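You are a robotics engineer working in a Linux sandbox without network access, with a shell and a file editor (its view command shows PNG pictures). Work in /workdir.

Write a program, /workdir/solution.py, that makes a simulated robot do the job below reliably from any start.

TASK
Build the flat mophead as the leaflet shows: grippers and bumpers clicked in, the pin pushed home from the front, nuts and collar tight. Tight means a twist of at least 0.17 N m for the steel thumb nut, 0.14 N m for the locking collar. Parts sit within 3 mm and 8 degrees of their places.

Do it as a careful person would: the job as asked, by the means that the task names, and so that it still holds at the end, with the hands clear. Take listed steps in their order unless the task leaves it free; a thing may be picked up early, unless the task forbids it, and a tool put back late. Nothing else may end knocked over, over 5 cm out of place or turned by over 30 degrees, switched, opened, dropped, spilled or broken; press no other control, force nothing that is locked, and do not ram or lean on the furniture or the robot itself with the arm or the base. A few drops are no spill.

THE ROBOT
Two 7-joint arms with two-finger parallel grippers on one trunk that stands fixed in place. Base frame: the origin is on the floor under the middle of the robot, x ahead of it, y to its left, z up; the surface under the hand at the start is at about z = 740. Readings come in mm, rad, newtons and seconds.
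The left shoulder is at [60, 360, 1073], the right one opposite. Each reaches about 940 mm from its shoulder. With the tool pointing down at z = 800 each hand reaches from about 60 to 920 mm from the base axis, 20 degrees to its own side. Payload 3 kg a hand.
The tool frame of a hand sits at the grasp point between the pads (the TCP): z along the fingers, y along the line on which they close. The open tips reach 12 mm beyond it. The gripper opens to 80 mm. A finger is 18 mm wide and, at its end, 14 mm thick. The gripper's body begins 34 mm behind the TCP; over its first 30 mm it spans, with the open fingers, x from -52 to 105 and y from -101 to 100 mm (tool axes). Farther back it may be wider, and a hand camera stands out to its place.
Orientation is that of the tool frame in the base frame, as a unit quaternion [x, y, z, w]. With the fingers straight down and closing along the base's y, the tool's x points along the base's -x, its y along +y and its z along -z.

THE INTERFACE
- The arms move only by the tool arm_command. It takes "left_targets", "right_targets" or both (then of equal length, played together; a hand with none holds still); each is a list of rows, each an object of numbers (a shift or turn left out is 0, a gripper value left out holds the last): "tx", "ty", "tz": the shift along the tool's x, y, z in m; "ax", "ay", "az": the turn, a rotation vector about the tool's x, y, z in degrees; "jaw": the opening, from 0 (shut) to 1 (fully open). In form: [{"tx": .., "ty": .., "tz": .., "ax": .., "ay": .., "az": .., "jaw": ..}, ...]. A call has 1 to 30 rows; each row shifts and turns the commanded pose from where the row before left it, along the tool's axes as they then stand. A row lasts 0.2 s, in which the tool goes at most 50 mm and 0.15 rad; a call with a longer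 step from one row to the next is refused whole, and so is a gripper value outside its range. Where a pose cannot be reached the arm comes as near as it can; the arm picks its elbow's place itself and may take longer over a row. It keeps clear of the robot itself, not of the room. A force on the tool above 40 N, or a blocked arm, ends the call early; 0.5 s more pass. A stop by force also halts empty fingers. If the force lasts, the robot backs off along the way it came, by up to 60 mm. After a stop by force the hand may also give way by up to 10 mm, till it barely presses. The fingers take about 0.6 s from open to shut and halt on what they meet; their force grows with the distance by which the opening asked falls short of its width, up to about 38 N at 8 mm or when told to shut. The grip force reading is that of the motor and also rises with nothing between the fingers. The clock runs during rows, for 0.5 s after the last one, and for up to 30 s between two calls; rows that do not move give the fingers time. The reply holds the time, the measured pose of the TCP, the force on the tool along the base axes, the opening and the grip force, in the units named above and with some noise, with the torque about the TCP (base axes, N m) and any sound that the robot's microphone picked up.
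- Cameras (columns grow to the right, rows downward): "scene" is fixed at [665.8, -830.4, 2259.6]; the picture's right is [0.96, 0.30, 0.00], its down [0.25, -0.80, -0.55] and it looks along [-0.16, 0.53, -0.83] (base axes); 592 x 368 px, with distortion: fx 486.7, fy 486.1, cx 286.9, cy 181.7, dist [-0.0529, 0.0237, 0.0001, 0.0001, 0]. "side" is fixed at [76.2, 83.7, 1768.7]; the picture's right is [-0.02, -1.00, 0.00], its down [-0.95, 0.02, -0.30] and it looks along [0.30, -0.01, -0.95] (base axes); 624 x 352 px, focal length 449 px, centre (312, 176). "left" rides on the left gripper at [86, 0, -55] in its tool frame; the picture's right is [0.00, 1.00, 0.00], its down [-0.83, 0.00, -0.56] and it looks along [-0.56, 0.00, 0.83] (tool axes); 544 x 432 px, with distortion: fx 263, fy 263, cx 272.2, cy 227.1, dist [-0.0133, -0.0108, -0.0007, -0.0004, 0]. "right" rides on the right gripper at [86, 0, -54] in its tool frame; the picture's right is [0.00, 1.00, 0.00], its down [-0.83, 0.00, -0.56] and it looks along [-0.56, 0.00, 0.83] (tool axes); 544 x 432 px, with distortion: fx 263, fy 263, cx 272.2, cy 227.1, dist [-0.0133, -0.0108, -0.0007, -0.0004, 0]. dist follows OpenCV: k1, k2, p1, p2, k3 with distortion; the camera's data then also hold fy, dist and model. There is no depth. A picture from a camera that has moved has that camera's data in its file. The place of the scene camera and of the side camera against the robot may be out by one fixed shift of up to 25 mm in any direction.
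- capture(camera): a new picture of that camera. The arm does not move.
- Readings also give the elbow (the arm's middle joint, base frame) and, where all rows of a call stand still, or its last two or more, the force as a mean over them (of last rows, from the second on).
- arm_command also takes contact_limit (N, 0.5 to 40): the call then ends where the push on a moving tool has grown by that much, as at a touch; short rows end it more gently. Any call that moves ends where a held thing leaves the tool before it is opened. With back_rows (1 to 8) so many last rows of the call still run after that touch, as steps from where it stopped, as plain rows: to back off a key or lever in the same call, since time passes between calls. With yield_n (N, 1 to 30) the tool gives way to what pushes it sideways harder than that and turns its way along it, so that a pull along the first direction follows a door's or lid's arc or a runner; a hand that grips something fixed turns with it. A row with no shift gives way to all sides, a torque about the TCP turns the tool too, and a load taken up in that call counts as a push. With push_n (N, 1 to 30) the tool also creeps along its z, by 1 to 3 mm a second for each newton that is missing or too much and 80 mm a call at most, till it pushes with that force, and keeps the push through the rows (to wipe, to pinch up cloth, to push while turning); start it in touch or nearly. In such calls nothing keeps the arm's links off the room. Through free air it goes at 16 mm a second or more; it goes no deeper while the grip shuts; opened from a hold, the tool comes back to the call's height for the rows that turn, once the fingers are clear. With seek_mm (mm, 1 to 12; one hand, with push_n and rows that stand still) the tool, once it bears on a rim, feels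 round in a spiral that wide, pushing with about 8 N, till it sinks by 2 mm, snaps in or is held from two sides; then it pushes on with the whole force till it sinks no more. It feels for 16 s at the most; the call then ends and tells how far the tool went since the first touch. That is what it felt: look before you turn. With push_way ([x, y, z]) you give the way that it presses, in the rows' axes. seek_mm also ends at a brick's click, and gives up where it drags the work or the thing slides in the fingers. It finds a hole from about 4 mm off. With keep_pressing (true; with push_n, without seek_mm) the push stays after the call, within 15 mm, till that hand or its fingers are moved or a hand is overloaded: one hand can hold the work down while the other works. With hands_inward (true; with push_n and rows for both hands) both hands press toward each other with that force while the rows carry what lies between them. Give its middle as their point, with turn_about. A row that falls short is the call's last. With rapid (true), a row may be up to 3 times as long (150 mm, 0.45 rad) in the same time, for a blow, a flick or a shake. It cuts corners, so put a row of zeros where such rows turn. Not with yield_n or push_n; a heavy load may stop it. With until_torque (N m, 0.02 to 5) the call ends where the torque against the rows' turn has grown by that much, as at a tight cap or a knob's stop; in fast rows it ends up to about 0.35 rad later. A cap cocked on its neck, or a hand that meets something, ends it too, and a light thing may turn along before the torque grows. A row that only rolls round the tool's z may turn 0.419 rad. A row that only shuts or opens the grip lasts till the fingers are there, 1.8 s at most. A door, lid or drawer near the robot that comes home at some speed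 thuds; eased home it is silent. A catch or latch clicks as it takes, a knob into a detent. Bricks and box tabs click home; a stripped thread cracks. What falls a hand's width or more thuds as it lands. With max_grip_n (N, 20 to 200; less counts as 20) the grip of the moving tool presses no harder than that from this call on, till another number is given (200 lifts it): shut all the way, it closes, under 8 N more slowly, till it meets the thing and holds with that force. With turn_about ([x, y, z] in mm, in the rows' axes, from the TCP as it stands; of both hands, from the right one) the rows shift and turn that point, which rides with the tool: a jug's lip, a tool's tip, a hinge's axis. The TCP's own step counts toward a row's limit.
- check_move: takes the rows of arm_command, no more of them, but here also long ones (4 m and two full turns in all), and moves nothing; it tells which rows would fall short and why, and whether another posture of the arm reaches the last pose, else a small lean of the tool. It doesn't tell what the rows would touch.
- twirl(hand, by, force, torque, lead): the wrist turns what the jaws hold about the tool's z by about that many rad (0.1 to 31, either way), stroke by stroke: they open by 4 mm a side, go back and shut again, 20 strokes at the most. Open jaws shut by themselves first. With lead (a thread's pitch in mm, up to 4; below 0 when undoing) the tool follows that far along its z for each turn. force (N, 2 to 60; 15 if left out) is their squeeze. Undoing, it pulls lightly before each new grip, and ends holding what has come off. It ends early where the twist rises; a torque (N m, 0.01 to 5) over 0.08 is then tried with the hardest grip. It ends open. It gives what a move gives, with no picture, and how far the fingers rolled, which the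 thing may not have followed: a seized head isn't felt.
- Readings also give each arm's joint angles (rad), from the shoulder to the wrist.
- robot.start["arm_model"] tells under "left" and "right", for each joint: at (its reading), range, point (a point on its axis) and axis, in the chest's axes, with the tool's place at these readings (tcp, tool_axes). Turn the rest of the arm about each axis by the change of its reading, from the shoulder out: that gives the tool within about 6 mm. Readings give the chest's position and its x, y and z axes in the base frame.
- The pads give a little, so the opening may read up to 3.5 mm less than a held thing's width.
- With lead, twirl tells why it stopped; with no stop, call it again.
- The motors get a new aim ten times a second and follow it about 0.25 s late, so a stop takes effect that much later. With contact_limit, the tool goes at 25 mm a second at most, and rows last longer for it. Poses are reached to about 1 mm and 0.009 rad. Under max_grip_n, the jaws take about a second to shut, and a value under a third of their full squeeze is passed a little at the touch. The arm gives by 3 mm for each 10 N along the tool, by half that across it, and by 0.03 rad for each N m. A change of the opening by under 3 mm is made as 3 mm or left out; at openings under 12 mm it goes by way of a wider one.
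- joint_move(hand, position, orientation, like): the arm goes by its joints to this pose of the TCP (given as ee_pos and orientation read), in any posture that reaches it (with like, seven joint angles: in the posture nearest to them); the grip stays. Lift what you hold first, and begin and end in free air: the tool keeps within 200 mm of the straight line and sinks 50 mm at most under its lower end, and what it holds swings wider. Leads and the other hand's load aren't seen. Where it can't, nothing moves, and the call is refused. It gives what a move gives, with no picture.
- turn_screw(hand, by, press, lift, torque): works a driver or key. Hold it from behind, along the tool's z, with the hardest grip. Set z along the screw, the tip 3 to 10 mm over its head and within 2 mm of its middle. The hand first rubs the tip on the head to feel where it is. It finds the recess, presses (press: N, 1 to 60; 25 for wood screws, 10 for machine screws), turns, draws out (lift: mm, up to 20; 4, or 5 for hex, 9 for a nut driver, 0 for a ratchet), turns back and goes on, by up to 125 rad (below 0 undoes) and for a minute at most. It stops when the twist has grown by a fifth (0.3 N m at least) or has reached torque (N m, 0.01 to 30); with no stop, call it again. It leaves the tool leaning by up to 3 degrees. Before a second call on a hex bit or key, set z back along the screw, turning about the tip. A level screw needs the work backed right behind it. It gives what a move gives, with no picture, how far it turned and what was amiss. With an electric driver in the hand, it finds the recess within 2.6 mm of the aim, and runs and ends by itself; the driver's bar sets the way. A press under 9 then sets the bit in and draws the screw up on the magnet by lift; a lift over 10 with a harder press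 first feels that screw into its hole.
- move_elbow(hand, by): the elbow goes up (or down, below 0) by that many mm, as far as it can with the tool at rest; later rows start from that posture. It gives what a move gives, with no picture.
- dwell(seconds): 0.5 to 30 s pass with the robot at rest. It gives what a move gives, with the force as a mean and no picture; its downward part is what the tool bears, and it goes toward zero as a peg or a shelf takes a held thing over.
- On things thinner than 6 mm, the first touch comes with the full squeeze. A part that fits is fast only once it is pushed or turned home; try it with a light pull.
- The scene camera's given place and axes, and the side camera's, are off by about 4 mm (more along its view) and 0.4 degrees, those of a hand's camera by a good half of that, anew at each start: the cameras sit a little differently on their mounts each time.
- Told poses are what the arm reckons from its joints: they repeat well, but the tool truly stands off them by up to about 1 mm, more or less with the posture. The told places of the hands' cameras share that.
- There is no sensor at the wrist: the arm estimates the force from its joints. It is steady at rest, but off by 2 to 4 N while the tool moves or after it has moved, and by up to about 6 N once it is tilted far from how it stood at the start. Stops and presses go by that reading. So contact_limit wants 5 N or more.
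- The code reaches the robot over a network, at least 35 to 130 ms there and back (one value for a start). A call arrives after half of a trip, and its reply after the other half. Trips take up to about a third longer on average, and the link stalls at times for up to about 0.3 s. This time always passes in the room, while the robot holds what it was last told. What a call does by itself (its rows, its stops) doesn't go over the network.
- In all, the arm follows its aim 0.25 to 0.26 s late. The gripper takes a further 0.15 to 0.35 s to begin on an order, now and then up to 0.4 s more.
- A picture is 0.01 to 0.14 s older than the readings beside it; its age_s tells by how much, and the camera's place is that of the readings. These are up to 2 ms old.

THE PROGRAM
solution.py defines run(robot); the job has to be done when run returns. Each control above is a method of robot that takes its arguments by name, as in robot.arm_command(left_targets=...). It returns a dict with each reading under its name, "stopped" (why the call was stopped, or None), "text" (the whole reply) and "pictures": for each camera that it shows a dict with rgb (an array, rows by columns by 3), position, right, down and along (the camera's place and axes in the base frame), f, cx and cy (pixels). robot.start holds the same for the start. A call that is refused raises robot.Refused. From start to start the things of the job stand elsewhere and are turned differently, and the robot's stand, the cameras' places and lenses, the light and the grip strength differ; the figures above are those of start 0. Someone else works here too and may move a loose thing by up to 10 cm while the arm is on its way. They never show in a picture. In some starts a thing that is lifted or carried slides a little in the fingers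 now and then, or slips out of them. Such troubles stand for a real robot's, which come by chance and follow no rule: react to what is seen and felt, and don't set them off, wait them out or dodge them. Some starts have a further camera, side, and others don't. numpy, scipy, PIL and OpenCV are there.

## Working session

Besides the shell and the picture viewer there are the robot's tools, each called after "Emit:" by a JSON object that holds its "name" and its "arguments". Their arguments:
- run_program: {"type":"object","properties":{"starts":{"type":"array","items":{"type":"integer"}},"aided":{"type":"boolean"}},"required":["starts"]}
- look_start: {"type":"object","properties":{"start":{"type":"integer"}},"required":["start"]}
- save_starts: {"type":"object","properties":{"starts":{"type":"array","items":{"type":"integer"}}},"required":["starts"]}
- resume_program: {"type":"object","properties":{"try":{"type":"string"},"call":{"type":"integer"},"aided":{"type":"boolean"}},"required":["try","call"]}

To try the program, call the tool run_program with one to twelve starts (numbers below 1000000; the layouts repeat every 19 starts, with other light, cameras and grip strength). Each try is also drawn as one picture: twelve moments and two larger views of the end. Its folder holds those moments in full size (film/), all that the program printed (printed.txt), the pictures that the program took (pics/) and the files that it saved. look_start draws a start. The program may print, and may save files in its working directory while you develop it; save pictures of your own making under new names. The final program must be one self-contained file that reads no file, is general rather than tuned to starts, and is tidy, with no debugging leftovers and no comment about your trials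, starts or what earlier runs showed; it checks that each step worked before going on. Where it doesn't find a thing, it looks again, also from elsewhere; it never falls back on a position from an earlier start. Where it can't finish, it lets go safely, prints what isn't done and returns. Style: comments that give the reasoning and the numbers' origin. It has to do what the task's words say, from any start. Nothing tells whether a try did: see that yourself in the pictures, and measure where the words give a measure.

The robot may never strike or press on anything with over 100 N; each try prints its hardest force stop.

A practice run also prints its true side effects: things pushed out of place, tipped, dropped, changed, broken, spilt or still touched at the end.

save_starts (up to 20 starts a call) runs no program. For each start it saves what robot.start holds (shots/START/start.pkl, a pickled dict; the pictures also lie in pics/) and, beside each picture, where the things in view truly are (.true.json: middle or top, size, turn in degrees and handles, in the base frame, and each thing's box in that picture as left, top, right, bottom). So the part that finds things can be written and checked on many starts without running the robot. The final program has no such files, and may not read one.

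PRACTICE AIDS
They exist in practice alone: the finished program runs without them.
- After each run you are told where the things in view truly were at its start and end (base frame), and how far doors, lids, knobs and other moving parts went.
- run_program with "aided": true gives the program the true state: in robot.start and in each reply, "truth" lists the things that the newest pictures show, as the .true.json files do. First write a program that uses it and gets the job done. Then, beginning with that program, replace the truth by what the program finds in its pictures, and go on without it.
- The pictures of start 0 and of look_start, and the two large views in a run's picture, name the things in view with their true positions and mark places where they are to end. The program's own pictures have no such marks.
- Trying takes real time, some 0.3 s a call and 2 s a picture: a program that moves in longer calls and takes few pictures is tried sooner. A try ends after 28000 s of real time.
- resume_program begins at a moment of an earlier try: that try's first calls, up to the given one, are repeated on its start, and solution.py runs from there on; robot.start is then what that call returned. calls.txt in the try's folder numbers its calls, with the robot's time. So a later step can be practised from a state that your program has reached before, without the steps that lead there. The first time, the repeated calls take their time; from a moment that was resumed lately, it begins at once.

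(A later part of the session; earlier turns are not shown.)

```bash
cd /workdir && cat src/a_geo.py src/b_vis.py
```

```text
"""Builds the flat mophead in the leaflet's order, with two arms and their hand cameras.

The hands first look over the whole table and find the frame, the leaflet and each part by its
colour and outline. For each part a planner then picks the hand, the grip and a clear way. The part
is measured again from near by and in the jaws, and goes into its seat by feel. Every step is
checked, by a click, a torque, a depth or a look. After a trouble the hands lay down what they
hold, look round anew, and go on with what remains to be done.
"""

import copy
import functools
import itertools
from collections import Counter, namedtuple

import cv2
import numpy as np
from scipy.spatial.transform import Rotation


# ---------------------------------------------------------------------------------------------
# Geometry. Lengths are in mm and angles in degrees, unless a name says otherwise.
# ---------------------------------------------------------------------------------------------

def rot(axis, degrees):
    return cv2.Rodrigues(np.eye(3)['xyz'.index(axis)] * np.radians(degrees))[0]


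def turn_of(matrix):
    """The rotation vector of a matrix, in degrees."""
    return np.degrees(Rotation.from_matrix(matrix).as_rotvec())


def wrap(angle, period=360.0):
    return (angle + period / 2) % period - period / 2


def norm(vector):
    return float(np.linalg.norm(vector))


class Pose:
    """A rigid placement: outer = R @ inner + p."""

    def __init__(self, p=(0, 0, 0), R=None):
        self.p = np.array(p, float)
        self.R = np.eye(3) if R is None else np.array(R, float)

    def __matmul__(self, other):
        return Pose(self.R @ other.p + self.p, self.R @ other.R)

    def __call__(self, points):
        return np.asarray(points, float) @ self.R.T + self.p

    @property
    def inv(self):
        return Pose(-self.R.T @ self.p, self.R.T)

    @property
    def yaw(self):
        """Taken from the y axis, which stays level when a tool tilts forward."""
        return float(np.degrees(np.arctan2(-self.R[0, 1], self.R[1, 1])))

    def moved(self, shift):
        return Pose(self.p + shift, self.R)

    def raised(self, by):
        return self.moved((0, 0, by))

    def at_height(self, z):
        return Pose((*self.p[:2], z), self.R)

    def nudged(self, by):
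        """Shifted by by[:3] and turned by by[3:], both in its own axes."""
        return self @ Pose(by[:3], cv2.Rodrigues(np.radians(by[3:6]))[0])

    def to(self, other):
        """The nudge that takes this pose to the other."""
        step = self.inv @ other
        return np.r_[step.p, turn_of(step.R)]


def level(x, y, z, yaw=0.0):
    return Pose((x, y, z), rot('z', yaw))


def downward(p, yaw=0.0, tilt=0.0):
    """A tool pose with the fingers down, tilted away from the camera's side by tilt."""
    return Pose(p, rot('z', yaw) @ rot('y', 180 - tilt))


def spaced(lo, hi, step):
    count = max(1, int(round((hi - lo) / step)))
    return lo + (np.arange(count) + 0.5) * (hi - lo) / count


class Box:
    """A box along a part's axes. The tone names its colour; drawn tells if its edges are matched."""

    def __init__(self, x, y, z, tone='grey', drawn=True):
        self.lo, self.hi = np.sort(np.array([x, y, z], float), axis=1).T
        self.tone, self.drawn = tone, drawn

    def enter(self, eye, rays, grow=0.0):
        """How far along each ray the solid begins (inf for a miss)."""
        rays = np.where(np.abs(rays) < 1e-9, 1e-9, rays)
        a, b = (self.lo - grow - eye) / rays, (self.hi + grow - eye) / rays
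        near, far = np.minimum(a, b).max(1), np.maximum(a, b).min(1)
        return np.where((near < far) & (far > 0), near, np.inf)

    def distance(self, points):
        out = np.maximum(self.lo - points, points - self.hi)
        return np.linalg.norm(np.maximum(out, 0), axis=1) + np.minimum(out.max(1), 0)

    @property
    def corners(self):
        return mesh(*zip(self.lo, self.hi))

    def outline(self, eye, step):
        """Points along the edges, and the edges' directions there."""
        points, tangents = [], []
        for k in range(3):
            i, j = (k + 1) % 3, (k + 2) % 3
            along = spaced(self.lo[k], self.hi[k], step)
            for a, b in itertools.product((self.lo, self.hi), repeat=2):
                edge = np.empty((len(along), 3))
                edge[:, i], edge[:, j], edge[:, k] = a[i], b[j], along
                points.append(edge)
                tangents.append(np.tile(np.eye(3)[k], (len(along), 1)))
        return np.vstack(points), np.vstack(tangents)


class Round:
    """A cylinder along one of a part's axes; with a bore it is a tube."""

    def __init__(self, axis, at, radius, span, tone='grey', drawn=True, bore=0.0):
        self.k = 'xyz'.index(axis)
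        self.across = [i for i in range(3) if i != self.k]
        self.at, self.radius, self.span = np.array(at, float), radius, np.sort(span)
        self.tone, self.drawn, self.bore = tone, drawn, bore

    def _within(self, eye, rays, radius):
        e, d = eye[self.across] - self.at, rays[:, self.across]
        a, b = (d * d).sum(1) + 1e-12, d @ e
        root = np.sqrt(np.maximum(b * b - a * (e @ e - radius * radius), 0))
        return (-b - root) / a, (-b + root) / a

    def enter(self, eye, rays, grow=0.0):
        d = np.where(np.abs(rays[:, self.k]) < 1e-9, 1e-9, rays[:, self.k])
        a, b = (self.span[0] - grow - eye[self.k]) / d, (self.span[1] + grow - eye[self.k]) / d
        near, far = self._within(eye, rays, self.radius + grow)
        near, far = np.maximum(near, np.minimum(a, b)), np.minimum(far, np.maximum(a, b))
        if self.bore:
            first, last = self._within(eye, rays, self.bore - grow)
            near = np.where((first < near) & (near < last), last, near)
        return np.where((near < far) & (far > 0), near, np.inf)

    def _lift(self, across, along):
        points = np.empty((len(across), 3))
        points[:, self.across], points[:, self.k] = across, along
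        return points

    def rims(self, step):
        points, tangents = [], []
        for radius in filter(None, (self.radius, self.bore)):
            angle = spaced(0, 2 * np.pi, min(step / radius, 0.5))
            ring = np.c_[np.cos(angle), np.sin(angle)]
            for end in self.span:
                points.append(self._lift(self.at + radius * ring, end))
                tangents.append(self._lift(ring[:, ::-1] * [-1, 1], 0))
        return points, tangents

    def outline(self, eye, step):
        """The rims, and the two lines along which the eye's rays graze the side."""
        points, tangents = self.rims(step)
        e = eye[self.across] - self.at
        half = np.arccos(min(1.0, self.radius / (np.hypot(*e) + 1e-9)))
        along = spaced(*self.span, step)
        for angle in np.arctan2(e[1], e[0]) + np.array([-half, half]):
            graze = self.at + self.radius * np.array([np.cos(angle), np.sin(angle)])
            points.append(self._lift(np.tile(graze, (len(along), 1)), along))
            tangents.append(self._lift(np.zeros((len(along), 2)), 1))
        return np.vstack(points), np.vstack(tangents)


class Hole(Round):
    """A narrow bore, of which only the mouths are seen."""

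    def __init__(self, axis, at, radius, span):
        super().__init__(axis, at, radius, span, 'hole')

    def enter(self, eye, rays, grow=0.0):
        return np.full(len(rays), np.inf)

    def outline(self, eye, step):
        return tuple(map(np.vstack, self.rims(step / 2)))


class Groove(Box):
    """A recess, of which only the edges are seen."""

    enter = Hole.enter


class Placed:
    """A solid of one part, as it sits on another."""

    def __init__(self, solid, pose, drawn):
        self.solid, self.pose, self.back = solid, pose, pose.inv
        self.tone, self.drawn = solid.tone, solid.drawn and drawn

    def enter(self, eye, rays, grow=0.0):
        return self.solid.enter(self.back(eye), rays @ self.pose.R, grow)

    def outline(self, eye, step):
        points, tangents = self.solid.outline(self.back(eye), step)
        return self.pose(points), tangents @ self.pose.R.T


def first_hit(solids, eye, rays, grow=0.0):
    """How far along each ray the nearest solid lies, and which one that is."""
    depth = np.array([solid.enter(eye, rays, grow) for solid in solids])
    return depth.min(0), depth.argmin(0)


def mesh(*axes):
    return np.stack(np.meshgrid(*axes, indexing='ij'), -1).reshape(-1, len(axes))


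def skin(shape, pose, step):
    """Points on a shape's edges and on the faces that show from above, with their tones."""
    eye = pose.inv(pose.p + (0, 1, 1e5))
    edges = [pose(solid.outline(eye, step)[0]) for solid in shape]
    which = np.concatenate([np.full(len(edge), k) for k, edge in enumerate(edges)])
    edges = np.vstack(edges)
    rays = pose.inv(mesh(*(spaced(lo, hi, step) for lo, hi in zip(edges.min(0)[:2], edges.max(0))), pose.p[2:])) - eye
    depth, hit = first_hit(shape, eye, rays)
    met = np.isfinite(depth)
    tones = np.array([solid.tone for solid in shape])[np.r_[which, hit[met]]]
    return np.vstack([edges, pose(eye + rays[met] * depth[met, None])]), tones


# ---------------------------------------------------------------------------------------------
# The parts, as measured in close pictures. Each has its origin under its middle, as it stands
# on the table. The frame's x runs along it, and its y points to the back.
# ---------------------------------------------------------------------------------------------

TABLE = 740.0               # as the task gives it; every descent is guarded by force
SIDES = (1, -1)
ROUND = ('gripper', 'nut', 'collar')
CORNERS = tuple(itertools.product(SIDES, SIDES))
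PLATE = 10.0                # the frame's thickness
BLOCK_TOP = 24.0            # the top of the blocks that carry the studs
STUD_X, STUD_TOP = 64.0, 51.0
RING_X, RING_Y, RING_TOP = 124.0, 24.0, 14.0
PEG_X, PEG_Y, PEG_TOP = 176.0, 26.0, 17.0
CLAMP_HOLE = 12.5           # from the clamp's middle
CHEEK, FORK_TOP, FORK_FLOOR, FORK_HOLE = 14.4, 44.8, 18.5, 34.0
PIN_HEAD, PIN_SHAFT = 17.3, 32.2    # the pin's origin is on its axis, under the head; x to the tip

SHAPES = {
    'frame': [Box((-190, 190), (-45, 45), (0, PLATE), drawn=False)]
    + [Box((s * 42.15, s * 77.85), (-9.85, 9.85), (PLATE, BLOCK_TOP - 0.1), 'black') for s in SIDES]
    + [Round('z', (s * STUD_X, 0), 3, (BLOCK_TOP - 0.1, STUD_TOP), drawn=False) for s in SIDES]
    + [Round('z', (s * RING_X, t * RING_Y), 14.4, (PLATE, RING_TOP), 'black', bore=10.65) for s, t in CORNERS]
    + [Box((s * 22.6, s * 37.85), (t * 5.6, t * 9.9), (PLATE, BLOCK_TOP - 0.1), 'black') for s, t in CORNERS]
    + [Round('z', (s * PEG_X, t * PEG_Y), 4, (PLATE, PEG_TOP), drawn=False) for s, t in CORNERS],
    'gripper': [Round('z', (0, 0), 14.3, (5.5, 14.2), 'blue'), Round('z', (0, 0), 10, (0, 5.5), 'blue', drawn=False)],
    'bumper': [Box((-13.85, 13.85), (-46.8, 46.8), (0.4, 14.9), 'yellow')],
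    'fork': [Box((-21.65, 21.65), (-14.2, 14.2), (0.3, 17), 'green'), Round('x', (0, 8.9), 4.8, (-37.1, 37.1), 'green')]
    + [Box((-13.8, 13.8), (s * 7.5, s * CHEEK), (17, FORK_TOP - 0.2), 'green') for s in SIDES]
    + [Hole('y', (0, FORK_HOLE), 4.5, (s * 7.5, s * CHEEK)) for s in SIDES],
    'clamp': [Box((-26.3, 26.3), (-14.35, 14.35), (0, 16.8)), Hole('z', (CLAMP_HOLE, 0), 3.75, (6, 16.8))],
    'nut': [Round('z', (0, 0), 12, (4, 13.9)), Hole('z', (0, 0), 3.25, (4, 13.9))],
    'socket': [Box((-11.8, 11.8), (-6.85, 6.85), (0, 33.3), 'black'), Hole('y', (0, 15.4), 4.35, (-6.85, 6.85)),
               Round('z', (0, 0), 15.7, (33.3, 77.8), 'black'), Round('z', (0, 0), 13.9, (77.8, 95), 'black')],
    'pin': [Round('x', (0, 0), 7.2, (-PIN_HEAD, 0), 'red'), Round('x', (0, 0), 3.95, (0, PIN_SHAFT - 0.5))],
    'collar': [Round('z', (0, 0), 19.65, (0.2, 21.7), 'red', bore=15.2)],
    # An A3 board that leans back by 27 degrees on a prop; its origin is under the middle of its foot.
    'leaflet': [Placed(Box((-210, 210), (0, 4), (0, 297)), Pose(R=rot('x', -27)), False),
                Box((-210, 210), (10, 193), (0, 5), drawn=False)],
}

# By its outline, each of these parts looks much the same when turned over about a certain height.
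# What tells it then is the end of the stem, the peg holes, the channel or the hub.
UNDERSIDES = {'gripper': (9.85, [Hole('z', (0, 0), 10.2, (0, 7))]),
              'bumper': (7.65, [Hole('z', (0, s * PEG_Y), 4, (0.4, 7)) for s in SIDES]),
              'clamp': (8.4, [Groove((-26, 26), (s * 10.5, s * 10.5), (0, 0)) for s in SIDES]),
              'nut': (8.95, [Round('z', (0, 0), 7.2, (0, 4))])}

# height: of the TCP over the part's base (the pin's axis); it keeps the tips 2 to 3 mm off what lies below.
# entry: how deep the part goes in. push: in N; a click takes up to 22. seats: its places in the frame's axes.
# holds: the hand's yaw and place on the part, and the width that the jaws then read; the best comes first.
# The order of the parts is the leaflet's.
Part = namedtuple('Part', 'name height entry push seats holds')
PARTS = {
    'gripper': Part('cloth gripper', 18, 4, 26, [level(s * RING_X, t * RING_Y, PLATE) for s, t in CORNERS], [(0, 0, 0, 27.5)]),
    'bumper': Part('bumper', 15, 7, 26, [level(s * PEG_X, 0, PLATE) for s in SIDES],
                   [(90, 0, y, 27.4) for y in (0, 16, -16, 36, -36)]),
    'fork': Part('fork', 39, 14, 8, [level(0, 0, PLATE)], [(0, 0, 0, 28.7), (90, 0, 11, 27.5), (90, 0, -11, 27.5)]),
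    'clamp': Part('clamp', 15, 33.5, 8, [level(s * (STUD_X - CLAMP_HOLE), 0, 17.5, 90 - 90 * s) for s in SIDES],
                  [(yaw, x, 0, 28.5) for x in (0, 14, -14) for yaw in (0, 180)] + [(yaw, 0, 0, 52.4) for yaw in (90, 270)]),
    'nut': Part('thumb nut', 15.5, 10.5, 8, [level(s * STUD_X, 0, 34.5) for s in SIDES], [(0, 0, 0, 23.8)]),
    'socket': Part('socket', 72, 26.5, 8, [level(0, 0, PLATE + FORK_FLOOR)], [(yaw, 0, 0, 31.7) for yaw in range(0, 180, 30)]),
    'pin': Part('pin', 6.7, PIN_SHAFT, 13, [level(0, -CHEEK, PLATE + FORK_HOLE, 90)], [(180, 0, 0, 13.5), (0, 0, 0, 13.5)]),
    'collar': Part('collar', 19, 9.5, 8, [level(0, 0, 106)], [(0, 0, 0, 38.9)]),
}
FORK_SEAT, SOCKET_SEAT, PIN_SEAT = (PARTS[kind].seats[0] for kind in ('fork', 'socket', 'pin'))
# Where a part can be pinched however it lies: a pose whose y is the line on which the jaws close, and their width.
FLAT = rot('x', 90)
PINCHES = {'gripper': [(level(0, 0, 9), 27.5), (Pose((0, 0, 7), FLAT), 13.5)],
           'nut': [(level(0, 0, 9), 23.8), (Pose((0, 0, 7), FLAT), 13.4)],
           'collar': [(level(0, 0, 11), 38.9)],
           'bumper': [pinch for y in (0, 20, 38) for pinch in ((level(0, y, 7.6, 90), 27.4), (Pose((0, y, 7.6), FLAT), 14))],
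           'clamp': [pinch for x in (0, 16, -16) for pinch in ((level(x, 0, 8.4), 28.5), (Pose((x, 0, 8.4), FLAT), 16.3))]
           + [(level(0, 0, 8.4, 90), 52.4)],
           'fork': [(level(0, 0, 33), 28.7), (level(0, 0, 9), 28.4), (level(0, 11, 33, 90), 27.5)],
           'socket': [(level(0, 0, 58, yaw), 31.7) for yaw in range(0, 180, 15)]}
CLICKED = {'gripper': 14.2, 'bumper': 14.9}     # the parts that click in, and their heights

# length: how far the part is screwed down. height: of the TCP over its final base, such that the pads
# have it all the way. tight: the task's least twist in N m.
Thread = namedtuple('Thread', 'pitch length height tight')
THREADS = {'nut': Thread(1.0, 6.0, 17, 0.17), 'collar': Thread(3.0, 8.5, 20, 0.14)}


def fingers(width):
    """The fingers at an opening, in tool axes: the pad with its holder, and the stem above."""
    return [Box(x, (s * (width / 2 + lo), s * (width / 2 + hi)), z)
            for s in SIDES for x, lo, hi, z in (((-9, 9), 0, 14.5, (-6, 10.5)), ((-10.5, 10.5), 9, 21, (-18, -4)),
                                                ((-10.5, 10.5), 12, 27, (-40, -18)))]


def hand(width):
    """Fingers, body, the box at its back and the camera with its strut, as they show in the pictures."""
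    return fingers(width) + [Box((-21, 21), (-101, 101), (-50, -34)), Box((-32, 32), (-103, 103), (-110, -44)),
                             Box((-52, -31), (-18, 18), (-82, -36)), Box((72, 106), (-46, 46), (-88, -44)),
                             Box((30, 75), (-20, 20), (-100, -66))]


def lowest(tool, boxes):
    return min(tool(box.corners)[:, 2].min() for box in boxes)


BODY = hand(0)[6:]
HAND_CORNERS = np.vstack([box.corners for box in hand(80)])
TIPS = 12.4     # how far the shut tips reach beyond the TCP


# ---------------------------------------------------------------------------------------------
# Seeing: a shape's edges are laid over a picture and moved until they lie on its edges.
# ---------------------------------------------------------------------------------------------

TONES = ('table', 'grey', 'black', 'blue', 'green', 'yellow', 'red', 'other')
HIDDEN = -1


class View:
    """One picture with its camera. fix is the camera's true pose in the axes of the told one,
    and tint the table's colour in this camera."""

    def __init__(self, picture, fix=None, tint=None):
        self.rgb = np.asarray(picture['rgb'])
        axes = np.array([picture['right'], picture['down'], picture['along']]).T
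        self.told = Pose(picture['position'], Rotation.from_matrix(axes).as_matrix())
        self.camera = self.told if fix is None else self.told @ fix
        self.focal = np.array([picture['f'], picture.get('fy', picture['f'])], float)
        self.centre = np.array([picture['cx'], picture['cy']], float)
        self.dist = np.array(picture.get('dist', np.zeros(5)), float)
        self.size = np.array(self.rgb.shape[1::-1])
        self.tint = tint
        self.tool = None
        self.hand = []
        self._maps = {}

    def project(self, points):
        local = self.camera.inv(points)
        x, y = np.moveaxis(local[..., :2] / np.maximum(local[..., 2:], 1e-3), -1, 0)
        k1, k2, p1, p2, k3 = self.dist
        r2 = np.minimum(x * x + y * y, 2.5)     # the lens model folds back outside the picture
        gain = 1 + r2 * (k1 + r2 * (k2 + r2 * k3))
        bent = [x * gain + 2 * p1 * x * y + p2 * (r2 + 2 * x * x), y * gain + 2 * p2 * x * y + p1 * (r2 + 2 * y * y)]
        return np.stack(bent, -1) * self.focal + self.centre

    def rays(self, pixels):
        flat = (np.asarray(pixels, float).reshape(-1, 1, 2) - self.centre) / self.focal
        flat = cv2.undistortPoints(flat, np.eye(3), self.dist).reshape(-1, 2)
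        return np.c_[flat, np.ones(len(flat))] @ self.camera.R.T

    def shows(self, points, others=(), margin=1.0):
        """Which points lie in the picture, hidden neither by the fingers nor by the other things."""
        pixels = self.project(points)
        seen = ((pixels > 4) & (pixels < self.size - 5)).all(-1)
        for solids, pose, grow in self.hand + [(solids, pose, margin) for solids, pose in others]:
            if seen.any():
                eye = pose.inv(self.camera.p)
                seen[seen] = first_hit(solids, eye, pose.inv(points[seen]) - eye, grow)[0] > 1
        return seen

    def map(self, name):
        """Lab colours; or blueness, greenness and brightness as logarithms; or each pixel's index in
        TONES; or a measure that rises into things of one tone whatever the light."""
        if name not in self._maps:
            if name == 'lab':
                lab = cv2.cvtColor(self.rgb.astype(np.float32) / 255, cv2.COLOR_RGB2Lab)
                self._maps[name] = cv2.GaussianBlur(lab, (0, 0), 0.6)
            elif name == 'log':
                r, g, b = cv2.split(np.log(cv2.GaussianBlur(self.rgb.astype(np.float32), (0, 0), 1.0) + 4))
                self._maps[name] = np.stack([b - r, g - r, (r + g + b) / 3], -1)
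            elif name == 'tones':
                # The beige top varies by 0.03 in blueness, and metal is bluer by 0.1 to 0.3.
                # Shadows darken the top by 0.5, and black plastic is darker by 1 or more.
                blue, green, light = np.moveaxis(self.map('log') - self.tint, -1, 0)
                tests = {'blue': (blue > 0.6) & (green < 0.6 * blue), 'green': (green > 0.2) & (green > 0.6 * blue),
                         'yellow': (blue < -0.6) & (green > 0.35 * blue), 'red': green < -0.35, 'black': light < -0.9,
                         'grey': blue > 0.085, 'table': blue > -0.15}
                self._maps[name] = np.select(list(tests.values()), [TONES.index(t) for t in tests], TONES.index('other'))
            else:
                r, g, b = cv2.split(cv2.GaussianBlur(self.rgb.astype(np.float32), (0, 0), 0.7))
                total = r + g + b + 20
                self._maps.update(black=-0.35 * np.log(total), blue=(b - r) / total, yellow=(g - b) / total,
                                  green=1.3 * (g - r) / total, red=(r - g) / total)
        return self._maps[name]

    def sample(self, name, pixels):
        at = np.asarray(pixels, np.float32)
        return cv2.remap(self.map(name), at[..., 0], at[..., 1], cv2.INTER_LINEAR, borderMode=cv2.BORDER_REPLICATE)


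class Edges:
    """Points on edges of a shape, with their normals in a view. side is +1 where the tone lies
    along the normal, -1 where it lies against it and 0 where the contrast may go either way."""

    def __init__(self, view, points, normals, tones, side):
        self.view, self.points, self.normals, self.tones, self.side = view, points, normals, tones, side

    @classmethod
    def of(cls, view, shape, pose, others=(), spacing=3.5):
        """The edges that the view should show, about spacing pixels apart."""
        eye = pose.inv(view.camera.p)
        drawn = [solid for solid in shape if solid.drawn]
        outlines = [solid.outline(eye, spacing * norm(eye) / view.focal[0]) for solid in drawn]
        points, tangents = (np.vstack(column) for column in zip(*outlines))
        tones = np.concatenate([[solid.tone] * len(line[0]) for solid, line in zip(drawn, outlines)])
        pixels = view.project(pose(points))
        along = view.project(pose(points + tangents * 0.5)) - pixels
        length = np.linalg.norm(along, axis=1)
        keep = view.shows(pose(points), others) & (first_hit(shape, eye, points - eye, -0.06)[0] > 1)
        keep &= length > 0.1 * view.focal[0] / np.linalg.norm(points - eye, axis=1)     # not seen end-on
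        points, tones, pixels = points[keep], tones[keep], pixels[keep]
        normals = (along[keep] / length[keep, None])[:, ::-1] * [1, -1]
        side = np.zeros(len(points))
        names = np.array([solid.tone for solid in shape])
        for sign in SIDES if len(points) else ():
            depth, which = first_hit(shape, eye, view.rays(pixels + sign * 0.7 * normals) @ pose.R)
            side += sign * (np.isfinite(depth) & (names[which] == tones))
        # Of coloured solids only the silhouette is sure to show; bare metal shows its creases too.
        either = np.isin(tones, ('grey', 'hole'))
        side[either] = 0
        keep = either | (side != 0)
        return cls(view, points[keep], normals[keep], tones[keep], side[keep])

    def strength(self, pose, offsets):
        """How much the picture looks like this edge, at offsets (half a pixel apart) along each normal."""
        wider = np.r_[offsets[0] - np.arange(4, 0, -1) / 2, offsets, offsets[-1] + np.arange(1, 5) / 2]
        grid = self.view.project(pose(self.points))[:, None] + wider[None, :, None] * self.normals[:, None]
        lab = self.view.sample('lab', grid)
        strength = np.linalg.norm(lab[:, 5:-3] - lab[:, 3:-5], axis=2)
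        for tone in set(self.tones[self.side != 0]):
            rows = (self.tones == tone) & (self.side != 0)
            tint = self.view.sample(tone, grid[rows])
            strength[rows] *= np.clip((tint[:, 8:] - tint[:, :-8]) * self.side[rows, None] / 0.08, 0, 1)
        return strength

    def match(self, pose, reach):
        """Finds the picture's edge within reach pixels of each point; a strong, near one wins."""
        offsets = np.arange(-reach, reach + 0.1, 0.5)
        strength = self.strength(pose, offsets)
        peaks = np.zeros_like(strength)
        inner = strength[:, 1:-1]
        peaks[:, 1:-1] = np.where((inner >= strength[:, :-2]) & (inner > strength[:, 2:]), inner, 0)
        best = (np.sqrt(peaks) * np.exp(-0.75 * (offsets / reach) ** 2)).argmax(1).clip(1, len(offsets) - 2)
        rows = np.arange(len(best))
        a, b, c = (strength[rows, best + k] for k in (-1, 0, 1))
        offset = offsets[best] + np.clip(0.25 * (a - c) / np.minimum(a - 2 * b + c, -1e-6), -0.25, 0.25)
        self.found = self.view.project(pose(self.points)) + offset[:, None] * self.normals
        self.weight = np.clip((peaks[rows, best] - 0.8) / 2.5, 0, 1)    # grain makes steps of under 1

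    def misses(self, pose):
        return ((self.view.project(pose(self.points)) - self.found) * self.normals).sum(1)


class Fit:
    """A pose found in pictures. count edge points should show, and share of them were met within a pixel."""

    def __init__(self, pose, share=0.0, edges=()):
        self.pose, self.share, self.edges = pose, share, edges
        self.count = sum(len(e.points) for e in edges)


def best_fit(fits):
    return max(fits, key=lambda fit: fit.share)


def fit_edges(edges_at, pose, slack, reaches=(6, 4, 2.5, 2)):
    """Robust least squares on the pose. slack is how far it may be off, in its own six freedoms."""
    slack = np.array(slack, float) + 1e-4
    start, nudge = pose, np.zeros(6)
    for reach in reaches:
        edges = [e for e in edges_at(pose) if len(e.points)]
        if sum(len(e.points) for e in edges) < 8:
            return Fit(pose)
        for e in edges:
            e.match(pose, reach)

        def misses(by):
            return np.concatenate([e.misses(start.nudged(by)) for e in edges])

        base = misses(nudge)
        slope = np.stack([(misses(nudge + 0.01 * axis) - base) / 0.01 for axis in np.eye(6)], 1)
        trust = np.concatenate([e.weight for e in edges])
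        step = np.zeros(6)
        for _ in range(8):
            # Neighbouring points err alike, so each counts as if it were good to 0.8 pixel only.
            weight = trust / (1 + ((base + slope @ step) / (reach / 4)) ** 2) ** 1.5 / 0.8 ** 2
            normal = slope.T @ (slope * weight[:, None]) + np.diag(slack ** -2)
            step = -np.linalg.solve(normal, slope.T @ (weight * base) + nudge / slack ** 2)
        nudge = nudge + step
        pose = start.nudged(nudge)
    met = np.minimum(2 * trust, 1) * (np.abs(base + slope @ step) < 1)
    return Fit(pose, float(met.mean()), edges)


def fit_shape(views, shape, pose, slack, others=(), reaches=(6, 4, 2.5, 2)):
    return fit_edges(lambda at: [Edges.of(view, shape, at, others) for view in views], pose, slack, reaches)


def fit_widely(views, shape, pose, slack, others=()):
    """Highlights on bare metal can trap a fit, so a poor one is tried again from guesses round it."""
    best = best_fit(fit_shape(views, shape, pose, slack, others, reaches) for reaches in ((8, 5, 3, 2), (2.5, 2)))
    steps = [sign * step for step in np.diag(slack) if step.max() >= 2 for sign in SIDES]
    for step in steps * 2:
        if best.share < 0.75:
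            fit = fit_shape(views, shape, best.pose.nudged(step), slack, others, (5, 3, 2, 2))
            best = fit if fit.share > best.share + 0.05 else best
    return best


def camera_fix(view, width):
    """The camera's true place on its mount, from the two black pads, whose place in the tool is known.

    The told turn of the camera is good to 0.25 degrees, which matters little so near by.
    """
    points, inward = [], []
    for s in SIDES:
        y, z = s * (width / 2 + np.linspace(2, 7.5, 8)), np.linspace(-3, 8, 14)
        points += [np.c_[0 * y + 8.5, y, 0 * y + 10.15], np.c_[0 * y - 8.5, y, 0 * y - 5.15],
                   np.c_[0 * z + 8.5, 0 * z + s * (width / 2 + 9.5), z]]
        inward += [[0, 0, -1]] * 8 + [[0, 0, 1]] * 8 + [[0, -s, 0]] * 14
    points, inward = np.vstack(points), np.array(inward, float)
    tangents = np.cross(inward, [1, 0, 0])

    def edges_at(pose):
        pixels = view.project(pose(points))
        normals = (view.project(pose(points + tangents)) - pixels)[:, ::-1] * [1, -1]
        normals /= np.linalg.norm(normals, axis=1)[:, None]
        side = np.sign(((view.project(pose(points + inward)) - pixels) * normals).sum(1))
        return [Edges(view, points, normals, np.array(['black'] * len(points)), side)]

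    slack = (6, 6, 6, 0, 0, 0.3)
    guesses = [view.tool.moved(view.camera.R @ shift) for shift in mesh((-2.5, 2.5), (-2.5, 2.5), (-4, 4))]
    best = best_fit(fit_edges(edges_at, guess, slack, (10, 6, 3, 2)) for guess in guesses)
    best = fit_edges(edges_at, best.pose, slack, (2, 2))
    return view.told.inv @ view.tool @ best.pose.inv @ view.camera, best.share
```

```bash
cd /workdir && cat src/c_find.py src/d_arm.py
```

```text
# ---------------------------------------------------------------------------------------------
# Finding: blobs of a part's tone tell where to try its shape, and its edges tell if it is there.
# ---------------------------------------------------------------------------------------------

CELL = 2.5
XS, YS = np.arange(200, 1020, CELL), np.arange(-640, 680, CELL)     # all that the arms can reach


class Search:
    """The tones of some views, in which what is already accounted for is marked as hidden."""

    def __init__(self, views):
        self.views, self.known = views, []
        self.rays = [view.rays(mesh(*(np.arange(0, n, 2) for n in view.size))) for view in views]
        self.tones = [view.map('tones').astype(np.int8) for view in views]
        for k, view in enumerate(views):
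            # Beyond 62 degrees from plumb, the least height throws a thing far out of place.
            flat = -self.rays[k][:, 2] < 0.47 * np.linalg.norm(self.rays[k], axis=1)
            self.tones[k][self._spread(k, flat) | self.silhouette(k, *view.hand[0][:2], 3)] = HIDDEN
            self.tones[k][[0, -1]] = self.tones[k][:, [0, -1]] = HIDDEN

    def _spread(self, k, marks):
        width, height = self.views[k].size
        return marks.reshape((width + 1) // 2, -1).T.repeat(2, 0).repeat(2, 1)[:height, :width]

    def silhouette(self, k, shape, pose, grow):
        camera, rays = self.views[k].camera.p, self.rays[k]
        eye = pose.inv(camera)
        points = np.vstack([solid.outline(eye, 20)[0] for solid in shape])
        middle, radius = pose(points.mean(0)) - camera, np.linalg.norm(points - points.mean(0), axis=1).max() + grow + 10
        near = np.linalg.norm(np.cross(rays, middle), axis=1) < radius * np.linalg.norm(rays, axis=1)
        near[near] = np.isfinite(first_hit(shape, eye, rays[near] @ pose.R, grow)[0])
        return self._spread(k, near)

    def explain(self, shape, pose, grow=3.0):
        self.known.append((shape, pose))
        for k, tones in enumerate(self.tones):
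            tones[self.silhouette(k, shape, pose, grow)] = HIDDEN

    def at(self, k, pixels):
        column, row = np.moveaxis(np.clip(pixels + 0.5, 0, self.views[k].size - 1).astype(int), -1, 0)
        return self.tones[k][row, column]

    def plan(self, tones, height):
        """For each cell of a level grid: the share of the views that show one of the tones there."""
        points = mesh(XS, YS, [TABLE + height])
        seen = np.array([self.at(k, view.project(points)) for k, view in enumerate(self.views)])
        hits = np.isin(seen, [TONES.index(t) for t in tones]).sum(0)
        return (hits / np.maximum((seen != HIDDEN).sum(0), 1)).reshape(len(XS), -1).astype(np.float32)

    def table_edges(self):
        """The x of the table's front edge, the y of its right and left edge, and how much darker
        it is beyond these two. The edges are the strongest long steps of brightness."""
        points, light = mesh(XS, YS, [TABLE]), []
        for k, view in enumerate(self.views):
            pixels = view.project(points).reshape(len(XS), -1, 2)
            light.append(np.ma.array(view.sample('log', pixels)[..., 2], mask=self.at(k, pixels) == HIDDEN))
        light = np.ma.stack(light)
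        middle = light[:, (XS > 480) & (XS < 780)]
        ahead = np.ma.median(abs(light[:, 4:] - light[:, :-4]), 0)[:, np.abs(YS) < 350].filled(0)
        aside = np.ma.median(abs(middle[..., 4:] - middle[..., :-4]), 0).filled(0)
        front = XS[2:-2][(np.percentile(ahead, 25, axis=1) * (XS[2:-2] < 600)).argmax()]
        edges = {s: YS[2:-2][(np.percentile(aside, 25, axis=0) * (s * YS[2:-2] > 250)).argmax()] for s in SIDES}

        def brightness(y):
            return np.ma.median(middle[..., np.abs(YS - y) < 15])

        return front, edges, {s: brightness(y - s * 30) - brightness(y + s * 45) for s, y in edges.items()}

    def blobs(self, tones, within, least):
        """The cells of each patch of the tones that has least mm2 or more, the largest first."""
        mask = cv2.morphologyEx(((self.plan(tones, 10) > 0.45) & within).astype(np.uint8), cv2.MORPH_OPEN, np.ones((2, 2)))
        count, names = cv2.connectedComponents(mask)
        blobs = [np.argwhere(names == n) * CELL + (XS[0], YS[0]) for n in range(1, count)]
        return sorted((blob for blob in blobs if len(blob) * CELL ** 2 >= least), key=len, reverse=True)

    def slide(self, points, tones, reach, step):
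        """The level shift that lays most of the points on their tones, and the share that it does."""
        shifts = mesh(*[np.arange(-reach, reach + 0.1, step)] * 2, [0])
        middle, hits, seen = points.mean(0), 0, 0
        for k, view in enumerate(self.views):
            pixels = view.project(points)
            if (self.at(k, pixels) != HIDDEN).any():
                under = self.at(k, pixels + (view.project(middle + shifts) - view.project(middle))[:, None])
                # A hidden point speaks neither for a place nor against it.
                hits, seen = hits + ((under == tones) + 0.3 * (under == HIDDEN)).sum(1), seen + len(points)
        score = hits / max(seen, 1) - 1e-4 * np.linalg.norm(shifts, axis=1)
        return shifts[score.argmax()], score.max()

    def likeness(self, shape, pose):
        """How the shape's silhouette and the patch of its tones overlap, from 0 to 1."""
        own = [TONES.index(solid.tone) for solid in shape if solid.tone in TONES]
        both = either = 0
        for k, tones in enumerate(self.tones):
            inside = self.silhouette(k, shape, pose, 0) & (tones != HIDDEN)
            if inside.any():
                toned = np.isin(tones, own) & self.silhouette(k, shape, pose, 6)
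                both, either = both + (inside & toned).sum(), either + (inside | toned).sum()
        return both / max(either, 100)

    def near(self, spot, count=4):
        """The views that show a spot from the least distance."""
        views = [view for view in self.views if view.shows(np.array([spot]))[0]]
        return sorted(views, key=lambda view: norm(view.camera.p - spot))[:count]

    def identify(self, kind, blob, rests):
        """The best fit of a part in one of its resting poses on a blob, with its likeness."""
        shape, spot = SHAPES[kind], (*blob.mean(0), TABLE)
        reach = np.clip(np.ptp(blob, axis=0).max() / 2, 9, 36) // 3 * 3
        guesses = []
        for rest, yaws in rests:
            points, tones = skin(shape, rest, 5)
            points, tones = points[tones != 'hole'], np.array([TONES.index(t) for t in tones[tones != 'hole']])
            thin = max(1, len(points) // 120)
            for yaw in yaws:
                place = level(*spot, yaw)
                shift, score = self.slide(place(points[::thin]), tones[::thin], reach, 3)
                guesses.append((score, place.moved(shift), rest, points, tones))
        # Tones alone can't tell a shaft from the grey plate under it, so the edges rank the guesses.
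        views, best = self.near(np.add(spot, (0, 0, 10))) or self.views, max(guess[0] for guess in guesses)
        guesses = [guess for guess in guesses if guess[0] > (0.5 if kind == 'pin' else 0.8) * best]
        guesses.sort(key=lambda guess: -guess[0] / 2
                    - fit_shape(views[:2], shape, guess[1] @ guess[2], (3, 3, 1, 0, 0, 3), (), (3,)).share)
        fits = []
        for _, place, rest, points, tones in guesses[:GUESSES[kind]]:
            pose = place.moved(self.slide(place(points), tones, 4.5, 1.5)[0]) @ rest
            fits.append(fit_shape(views, shape, pose, slack_at_rest(kind, pose, 3, 10), self.known, (5, 3, 2, 2)))
        if not fits:
            return Fit(level(*spot)), 0.0
        best = max(fits, key=lambda fit: fit.share + 0.25 * bore_shows(views, kind, fit.pose))
        return best, self.likeness(shape, best.pose)

    def bar(self, taken, length, behind, yaws, closed):
        """The place of a long patch in the plan: length by behind, bare in front and at the ends,
        and bare at the back if it is closed. Its origin is in the middle of its front edge."""
        offsets = np.arange(-100, 101) * CELL
        guesses = []
        for yaw in yaws:
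            u, v, _ = level(0, 0, 0, yaw).inv(mesh(offsets, offsets, [0])).T.reshape(3, len(offsets), -1)
            along, deep = np.abs(u) < length / 2, (v > 0) & (v < behind)
            ends = (np.abs(u) < length / 2 + 20) & ~along & deep
            sides = along & ~deep & (v > -12) & (v < behind + 12 * closed)
            kernel = (along & deep) / (along & deep).sum() - 0.7 * sides / sides.sum() - 0.3 * ends / ends.sum()
            _, score, _, (j, i) = cv2.minMaxLoc(cv2.filter2D(taken, -1, kernel, borderType=cv2.BORDER_CONSTANT))
            guesses.append((score, level(XS[i], YS[j], TABLE, yaw)))
        return max(guesses, key=lambda guess: guess[0])


def rests_of(kind):
    """The ways in which a part is laid out, each with the turns about the vertical that tell it apart."""
    def every(step, period=360):
        return np.arange(0, period, step)

    if kind == 'pin':
        # On the table its tip dips by 6 degrees; on the pin rest, or half on it, it lies higher.
        return [(Pose((8, 0, z), rot('y', dip)), every(15)) for z, dip in ((7.2, 6), (11, 0), (8, -6), (11, 14))]
    return [(Pose(), [0] if kind in ROUND else every(10, 360 if kind == 'clamp' else 180))]


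# How many guesses are worth a full fit: the more ways a part can lie, the more.
GUESSES = {'gripper': 1, 'nut': 1, 'collar': 1, 'bumper': 2, 'fork': 3, 'clamp': 6, 'socket': 6, 'pin': 6}


def stands(pose):
    """If a part stands upright on the table. A fit from afar may lean by 10 degrees, but a part
    that truly leans on something is also raised."""
    return pose.R[2, 2] > np.cos(np.radians(15)) and pose.p[2] < TABLE + 3.5


def settled(kind, pose):
    """A part that all but stands on the table does so exactly."""
    return level(*pose.p[:2], TABLE, pose.yaw) if kind != 'pin' and stands(pose) else pose


def slack_at_rest(kind, pose, shift, turn):
    """How far a fit may move a part that lies on the table, in the part's own freedoms."""
    if kind == 'pin':
        return shift, shift, 1.5, 0, 4, turn
    if not stands(pose):
        return shift, shift, shift, turn, turn, 2 * turn
    return shift, shift, 1, 0, 0, turn * (kind not in ROUND)


def bore_shows(views, kind, pose):
    """Nuts and clamps are told from other grey things by a dark bore: 1 if it shows, 0 if not."""
    if kind not in ('nut', 'clamp'):
        return 1.0
    bore = SHAPES[kind][-1]
    angles = spaced(0, 2 * np.pi, 0.6)
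    ring = np.c_[np.cos(angles), np.sin(angles), 0 * angles]
    darker = []
    for view in views:
        inner, outer = (view.sample('log', view.project(pose((*bore.at, bore.span[1]) + radius * ring))[None])[0, :, 2]
                        for radius in (1.0, bore.radius + 3.5))
        darker.append(np.median(outer) - inner.mean())
    return float(np.clip(np.median(darker) / 0.4, 0, 1))


def true_way_up(views, kind, pose):
    """The pose, or else the one turned over. Where an underside shows, 0.5 to 1 of its edges are met;
    on a top face, chance meets up to 0.4 of them."""
    if kind not in UNDERSIDES:
        return pose
    height, marks = UNDERSIDES[kind]
    shape = [Placed(solid, Pose(), False) for solid in SHAPES[kind]] + marks

    def met(guess):
        fit = fit_shape(views, shape, guess, (0.7, 0.7, 1, 0, 0, 0), (), (2,))
        return fit.share if fit.count > 20 else 0.45

    return max(pose, pose @ Pose((0, 0, 2 * height), rot('x', 180)), key=met)


# The turns that bring a part onto each of its faces or to a lean, and after how many degrees its outline repeats.
WHEEL = [('x', 0, 1), ('x', 30, 360), ('x', 90, 180), ('x', 180, 1)]
LANDINGS = {'gripper': WHEEL, 'nut': WHEEL, 'collar': WHEEL[:3], 'pin': [('y', 6, 360), ('y', -12, 360)],
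            'socket': [('x', 0, 180)] + [(axis, angle, 360) for axis in 'xy' for angle in (70, 90, 105)],
            'bumper': [('x', 0, 180), ('x', 16, 360), ('y', 90, 180)],
            'fork': [('x', 0, 180), ('x', 180, 180)] + [(axis, angle, 360) for axis in 'xy' for angle in (22, 60, 90)],
            'clamp': [('x', 0, 360), ('x', 180, 180), ('x', 90, 180), ('y', 90, 180), ('y', 15, 360), ('y', -15, 360)]}
HIDDEN_EDGE = 0.35     # an edge that can't be seen counts as much as one that is met by chance


class Hunt(Search):
    """The search for a part that has tumbled. It may lie on any face, and on the frame, whose plate is
    as grey as some parts are. So this goes by edges."""

    def __init__(self, views, frame, things):
        super().__init__(views)
        rim = [Box(*sides, (0, PLATE)) for s in SIDES
               for sides in (((-190, 190), (s * 44, s * 45)), ((s * 189, s * 190), (-45, 45)))]
        for shape, pose in [(rim + frame.shape[1:], frame.pose)] + [(thing.shape, thing.pose) for thing in things]:
            self.explain(shape, pose, 2.5)

    def spots(self, tone, within):
        """The eight places with the most edges of a tone that are not accounted for."""
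        points, rough = mesh(XS, YS, [TABLE + 18]), []
        for k, view in enumerate(self.views):
            step = np.linalg.norm(cv2.morphologyEx(view.map('lab'), cv2.MORPH_GRADIENT, np.ones((3, 3))), axis=2)
            edges = ((step > 3 * np.median(step)) & (self.tones[k] == TONES.index(tone))).astype(np.float32)
            pixels = view.project(points).reshape(len(XS), -1, 2).astype(np.float32)
            rough.append(cv2.remap(cv2.GaussianBlur(edges, (0, 0), 7), pixels, None, cv2.INTER_LINEAR))
        # What only one view shows is a glint or a shadow.
        rough = np.sort(rough, 0)[-3:-1].mean(0) * within
        peaks = np.argwhere((rough == cv2.dilate(rough, np.ones((11, 11)))) & (rough > 0.015))
        return [(XS[i], YS[j], TABLE) for i, j in sorted(peaks, key=lambda peak: -rough[tuple(peak)])[:8]]

    def slide_edges(self, views, shape, pose, shifts):
        """The share of the shape's edges that lie on steps in the pictures, at the best of the shifts, and that pose."""
        met = [np.zeros((len(shifts), 1))]
        for view in views:
            edges = Edges.of(view, shape, pose, spacing=4.5)
            pixels = view.project(pose(edges.points)) + (view.project(pose.p + shifts) - view.project(pose.p))[:, None]
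            if len(edges.points):
                ahead, behind = (pixels + 1.3 * sign * edges.normals for sign in SIDES)
                step = np.linalg.norm(view.sample('lab', ahead) - view.sample('lab', behind), axis=2) / 4 - 0.3
                if edges.side.any():
                    tint = (view.sample(shape[0].tone, ahead) - view.sample(shape[0].tone, behind)) * edges.side / 0.15
                    step = np.where(edges.side, tint, step)
                met.append(np.where(self.at(self.views.index(view), pixels) == HIDDEN, HIDDEN_EDGE, np.clip(step, 0, 1)))
        met = np.hstack(met).mean(1)
        return met.max(), pose.moved(shifts[met.argmax()])

    def find(self, kind, spots):
        """The fits of a part near the spots, the best first, each with its merit and its middle."""
        shape, found = SHAPES[kind], []
        points = skin(shape, Pose(), 5)[0]
        middle, reach = (points.min(0) + points.max(0)) / 2, np.ptp(points, axis=0).max() / 4 + 6
        shifts = mesh(*[spaced(-reach, reach, 2.2)] * 2, [0])
        for spot in spots:
            views, guesses = self.near(np.add(spot, (0, 0, 18))), []
            for (axis, angle, period), z in itertools.product(LANDINGS[kind], (0, PLATE, 2 * PLATE)):
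                turn = rot(axis, angle)
                rest = Pose((*-(turn @ middle)[:2], z - (points @ turn[2]).min()), turn)
                ways = [self.slide_edges(views[:3], shape, level(*spot, yaw) @ rest, shifts) for yaw in range(0, period, 12)]
                guesses += sorted(ways, key=lambda way: -way[0])[:2]
            for _, guess in sorted(guesses, key=lambda guess: -guess[0])[:10]:
                fit = fit_shape(views, shape, guess, slack_at_rest(kind, guess, 3, 10), self.known, (5, 3, 2, 2))
                seen = fit.count / max(1, sum(len(Edges.of(view, shape, fit.pose).points) for view in views))
                # From afar a lean hardly shows in a small part, and most parts lie flat on a face.
                flat = np.abs(fit.pose.R[2]).max() > np.cos(np.radians(8))
                found.append((HIDDEN_EDGE + seen * (fit.share - HIDDEN_EDGE) + 0.08 * flat, fit.pose(middle), fit.pose))
        return sorted(found, key=lambda entry: -entry[0])


# ---------------------------------------------------------------------------------------------
# Moving
# ---------------------------------------------------------------------------------------------

class Trouble(Exception):
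    """A step did not go as it should; it may be tried again."""


class Refusal(Trouble):
    """The robot would not make a move."""


class Link:
    """The robot, with its latest readings."""

    def __init__(self, robot):
        self.robot, self.readings = robot, robot.start
        self.snaps = 0      # how often a part was heard to click in

    def call(self, control, **arguments):
        try:
            reply = getattr(self.robot, control)(**arguments)
        except self.robot.Refused as refusal:
            raise Refusal(f'{control} was refused: {refusal}') from None
        if 'left_ee_pos' in reply:
            self.readings = reply
        self.snaps += any('snap' in line or 'click' in line for line in reply['text'].split('\n') if 'heard' in line)
        return reply


def as_row(step):
    return dict(zip(('tx', 'ty', 'tz', 'ax', 'ay', 'az'), map(float, np.r_[step[:3] / 1000, step[3:]])))


STILL = {'tx': 0.0}


class Arm:
    def __init__(self, link, name):
        self.link, self.name = link, name
        self.side = 1 if name == 'left' else -1
        start = link.robot.start
        model = start['arm_model'][name]
        chest = Pose(start['chest position'], np.array(start['chest axes']).T)
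        self.zero, self.limits = np.array(model['at']), np.array(model['range'])
        self.pivots, self.axes = chest(model['point']), np.array(model['axis']) @ chest.R.T
        self.tool_at_zero = chest @ Pose(model['tcp'], Rotation.from_matrix(np.array(model['tool_axes']).T).as_matrix())
        self.parked = downward((440, 370 * self.side, 1035), 0, -20)
        self.fix, self.tint, self.mounts = Pose(), None, []
        # The thing in the jaws, its pose in the tool's axes, its width and how it was first seen there.
        self.load = self.inhand = self.held_width = self.sighted = None

    def read(self, what):
        return self.link.readings[f'{self.name}_{what}']

    @property
    def pose(self):
        return Pose(self.read('ee_pos'), Rotation.from_quat(self.read('orientation')).as_matrix())

    @property
    def joints(self):
        return np.array(self.read('joint angles'), float)

    @property
    def width(self):
        return float(self.read('grip_width'))

    @property
    def force(self):
        return np.array(self.read('ft_force'), float)

    def forward(self, joints):
        """The tool's pose at these joint angles (rad), and a point on each joint's axis, and the axes."""
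        chain, pivots, axes = Pose(), [], []
        for pivot, axis, angle in zip(self.pivots, self.axes, joints - self.zero):
            pivots.append(chain(pivot))
            axes.append(chain.R @ axis)
            turn = cv2.Rodrigues(axis * angle)[0]
            chain = chain @ Pose(pivot - turn @ pivot, turn)
        return chain @ self.tool_at_zero, np.array(pivots), np.array(axes)

    def solve(self, pose, near=None, flipped=False):
        """Joint angles that reach the pose well within their ranges, or None.

        From a posture near, they are those at which a straight move ends, for which the arm takes the
        least steps of its joints. Else the third joint is held at 0. The elbow then stands straight
        over the line from shoulder to wrist, farthest from walls, table and other arm.
        flipped asks for the posture in which the forearm is rolled over.
        """
        free, stride = list(range(7)), 0.15
        if near is None:
            out = pose.p - 200 * pose.R[:, 2] - self.pivots[0]
            bearing = np.arctan2(out[1], out[0])
            middle = self.limits[6].mean()
            roll = wrap(self.side * (np.radians(pose.yaw) - bearing) - middle, 2 * np.pi) + middle
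            near = [-self.side * bearing, 0.4, 0] + ([2.2, -1.9, 0.6, -0.5] if flipped else [2.0, 0, 0.8, roll])
            free, stride = [0, 1, 3, 4, 5, 6], 0.5
        joints = np.array(near, float)
        for _ in range(20):
            tool, pivots, axes = self.forward(joints)
            error = np.r_[pose.p - tool.p, cv2.Rodrigues(pose.R @ tool.R.T)[0].ravel()]
            if norm(error[:3]) < 0.2 and norm(error[3:]) < 0.002:
                return joints if self.leeway(joints) > 0 else None
            jacobian = np.vstack([np.cross(axes, tool.p - pivots).T, axes.T])
            step = np.linalg.lstsq(jacobian[:, free], error, rcond=1e-7)[0]
            joints[free] += step * min(1.0, stride / np.abs(step).max())
        return None

    def leeway(self, joints):
        """The least room that a joint has (rad). Under 0.7 rad the elbow is all but straight."""
        return min((joints - self.limits[:, 0]).min() - 0.04, (self.limits[:, 1] - joints).min() - 0.04, joints[3] - 0.7)

    def move(self, control, **arguments):
        reply = self.link.call(control, **arguments)
        if self.load and 'left the tool' in (reply['stopped'] or ''):
            lost, self.load = self.load, None
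            raise Trouble(f'the {PARTS[lost.kind].name} has slipped from the fingers')
        return reply

    def rows(self, rows, **options):
        for first in range(0, len(rows), 30):
            reply = self.move('arm_command', **{f'{self.name}_targets': rows[first:first + 30]}, **options)
            if reply['stopped']:
                break
        return reply

    def line(self, *goals, stride=40.0, rest=0, **options):
        """Goes straight through the goals, stride mm a row at most, and then rests for some rows."""
        rows, here = [], self.pose
        for goal in goals:
            whole = here.to(goal)
            count = int(max(1, np.ceil(norm(whole[:3]) / stride), np.ceil(norm(whole[3:]) / 7)))
            way = [here.nudged(whole * k / count) for k in range(count + 1)]
            rows += [as_row(a.to(b)) for a, b in zip(way, way[1:])]
            here = goal
        return self.rows(rows + [STILL] * rest, **options)

    def arrived(self, reply, goal):
        if reply['stopped'] or norm(self.pose.p - goal.p) > 8:
            raise Trouble(f"the {self.name} hand was held up: {reply['stopped'] or 'out of reach'}")

    def go(self, *goals, **options):
        """A move through free air. Rows count from the commanded pose, which the tool may not have had."""
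        if max(np.abs(self.pose.to(goal)).max() for goal in goals) > 0.4:
            reply = self.line(*goals, **options)
            if not reply['stopped'] and norm(self.pose.p - goals[-1].p) > 3:
                reply = self.line(goals[-1], **options)
            self.arrived(reply, goals[-1])

    def feel(self, goal, limit=5, stride=1.5):
        """Goes slowly till it touches something, and tells if it did."""
        return bool(self.line(goal, stride=stride, contact_limit=limit)['stopped'])

    def withdraw(self):
        """Lifts the open fingers off a part; slowly, for a fast move strays by more than their gap."""
        self.go(self.pose.raised(50), stride=10, rest=1)

    def push(self, force, way=(0, 0, -1), **options):
        """Presses along a direction of the base frame."""
        way = self.pose.R.T @ way
        # The push overshoots by up to as much as it is raised, so a hard one is built up in stages.
        for share in (1 / 3, 2 / 3) if force > 20 else ():
            self.rows([STILL] * 4, push_n=force * share, push_way=way.tolist())
        reply = self.rows([STILL] * 8, push_n=force, push_way=way.tolist(), **options)
        if not options and not reply['stopped']:
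            # A plain push leaves the commanded pose ahead of the tool, by what the arm has given.
            self.rows([as_row(np.r_[-force * way * (0.15, 0.15, 0.3), 0, 0, 0])])

    def posture(self, pose, joints=None):
        """Goes by the joints, into the given posture or else any. Tells if the robot found a way."""
        like = {} if joints is None else {'like': joints.tolist()}
        try:
            reply = self.move('joint_move', hand=self.name, position=pose.p.tolist(),
                              orientation=Rotation.from_matrix(pose.R).as_quat().tolist(), **like)
        except Refusal:
            return False
        self.arrived(reply, pose)
        return True

    def swing(self, pose):
        """Goes by the joints from one place high over the table to another."""
        if norm(self.pose.to(pose)) > 5 and not (self.posture(pose, self.solve(pose)) or self.posture(pose)):
            raise Trouble(f'the {self.name} arm finds no way')

    def jaw(self, width):
        if abs(width - self.width) > 1:
            self.rows([{'jaw': float(np.clip(width / 80, 0, 1))}])

    def view_of(self, picture):
        view = View(picture, self.fix, self.tint)
        # The camera's pose is told in finer steps than the tool's, so the tool is placed from it.
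        self.mounts.append(view.told.inv @ self.pose)
        turn = Rotation.from_matrix([mount.R for mount in self.mounts]).mean().as_matrix()
        view.tool = view.told @ Pose(np.median([mount.p for mount in self.mounts], axis=0), turn)
        view.hand = [(fingers(self.width), view.tool, 1.5)]
        return view

    def calibrate(self, views):
        """Learns the camera's place on its mount and its colour cast from views over the table."""
        fixes = sorted((camera_fix(view, self.width) for view in views), key=lambda fix: -fix[1])[:3]
        self.fix = Pose(np.median([fix.p for fix, _ in fixes], axis=0), fixes[0][0].R)
        top = mesh(np.arange(460, 700, 8), np.arange(-380, 400, 8), [TABLE])
        colours = [view.sample('log', view.project(top[view.shows(top)])[None])[0] for view in views]
        self.tint = np.median(np.vstack(colours), 0)
        for view in views:
            view.camera, view.tint = view.told @ self.fix, self.tint

    def look(self):
        return self.view_of(self.link.call('capture', camera=self.name)['pictures'][self.name])
```

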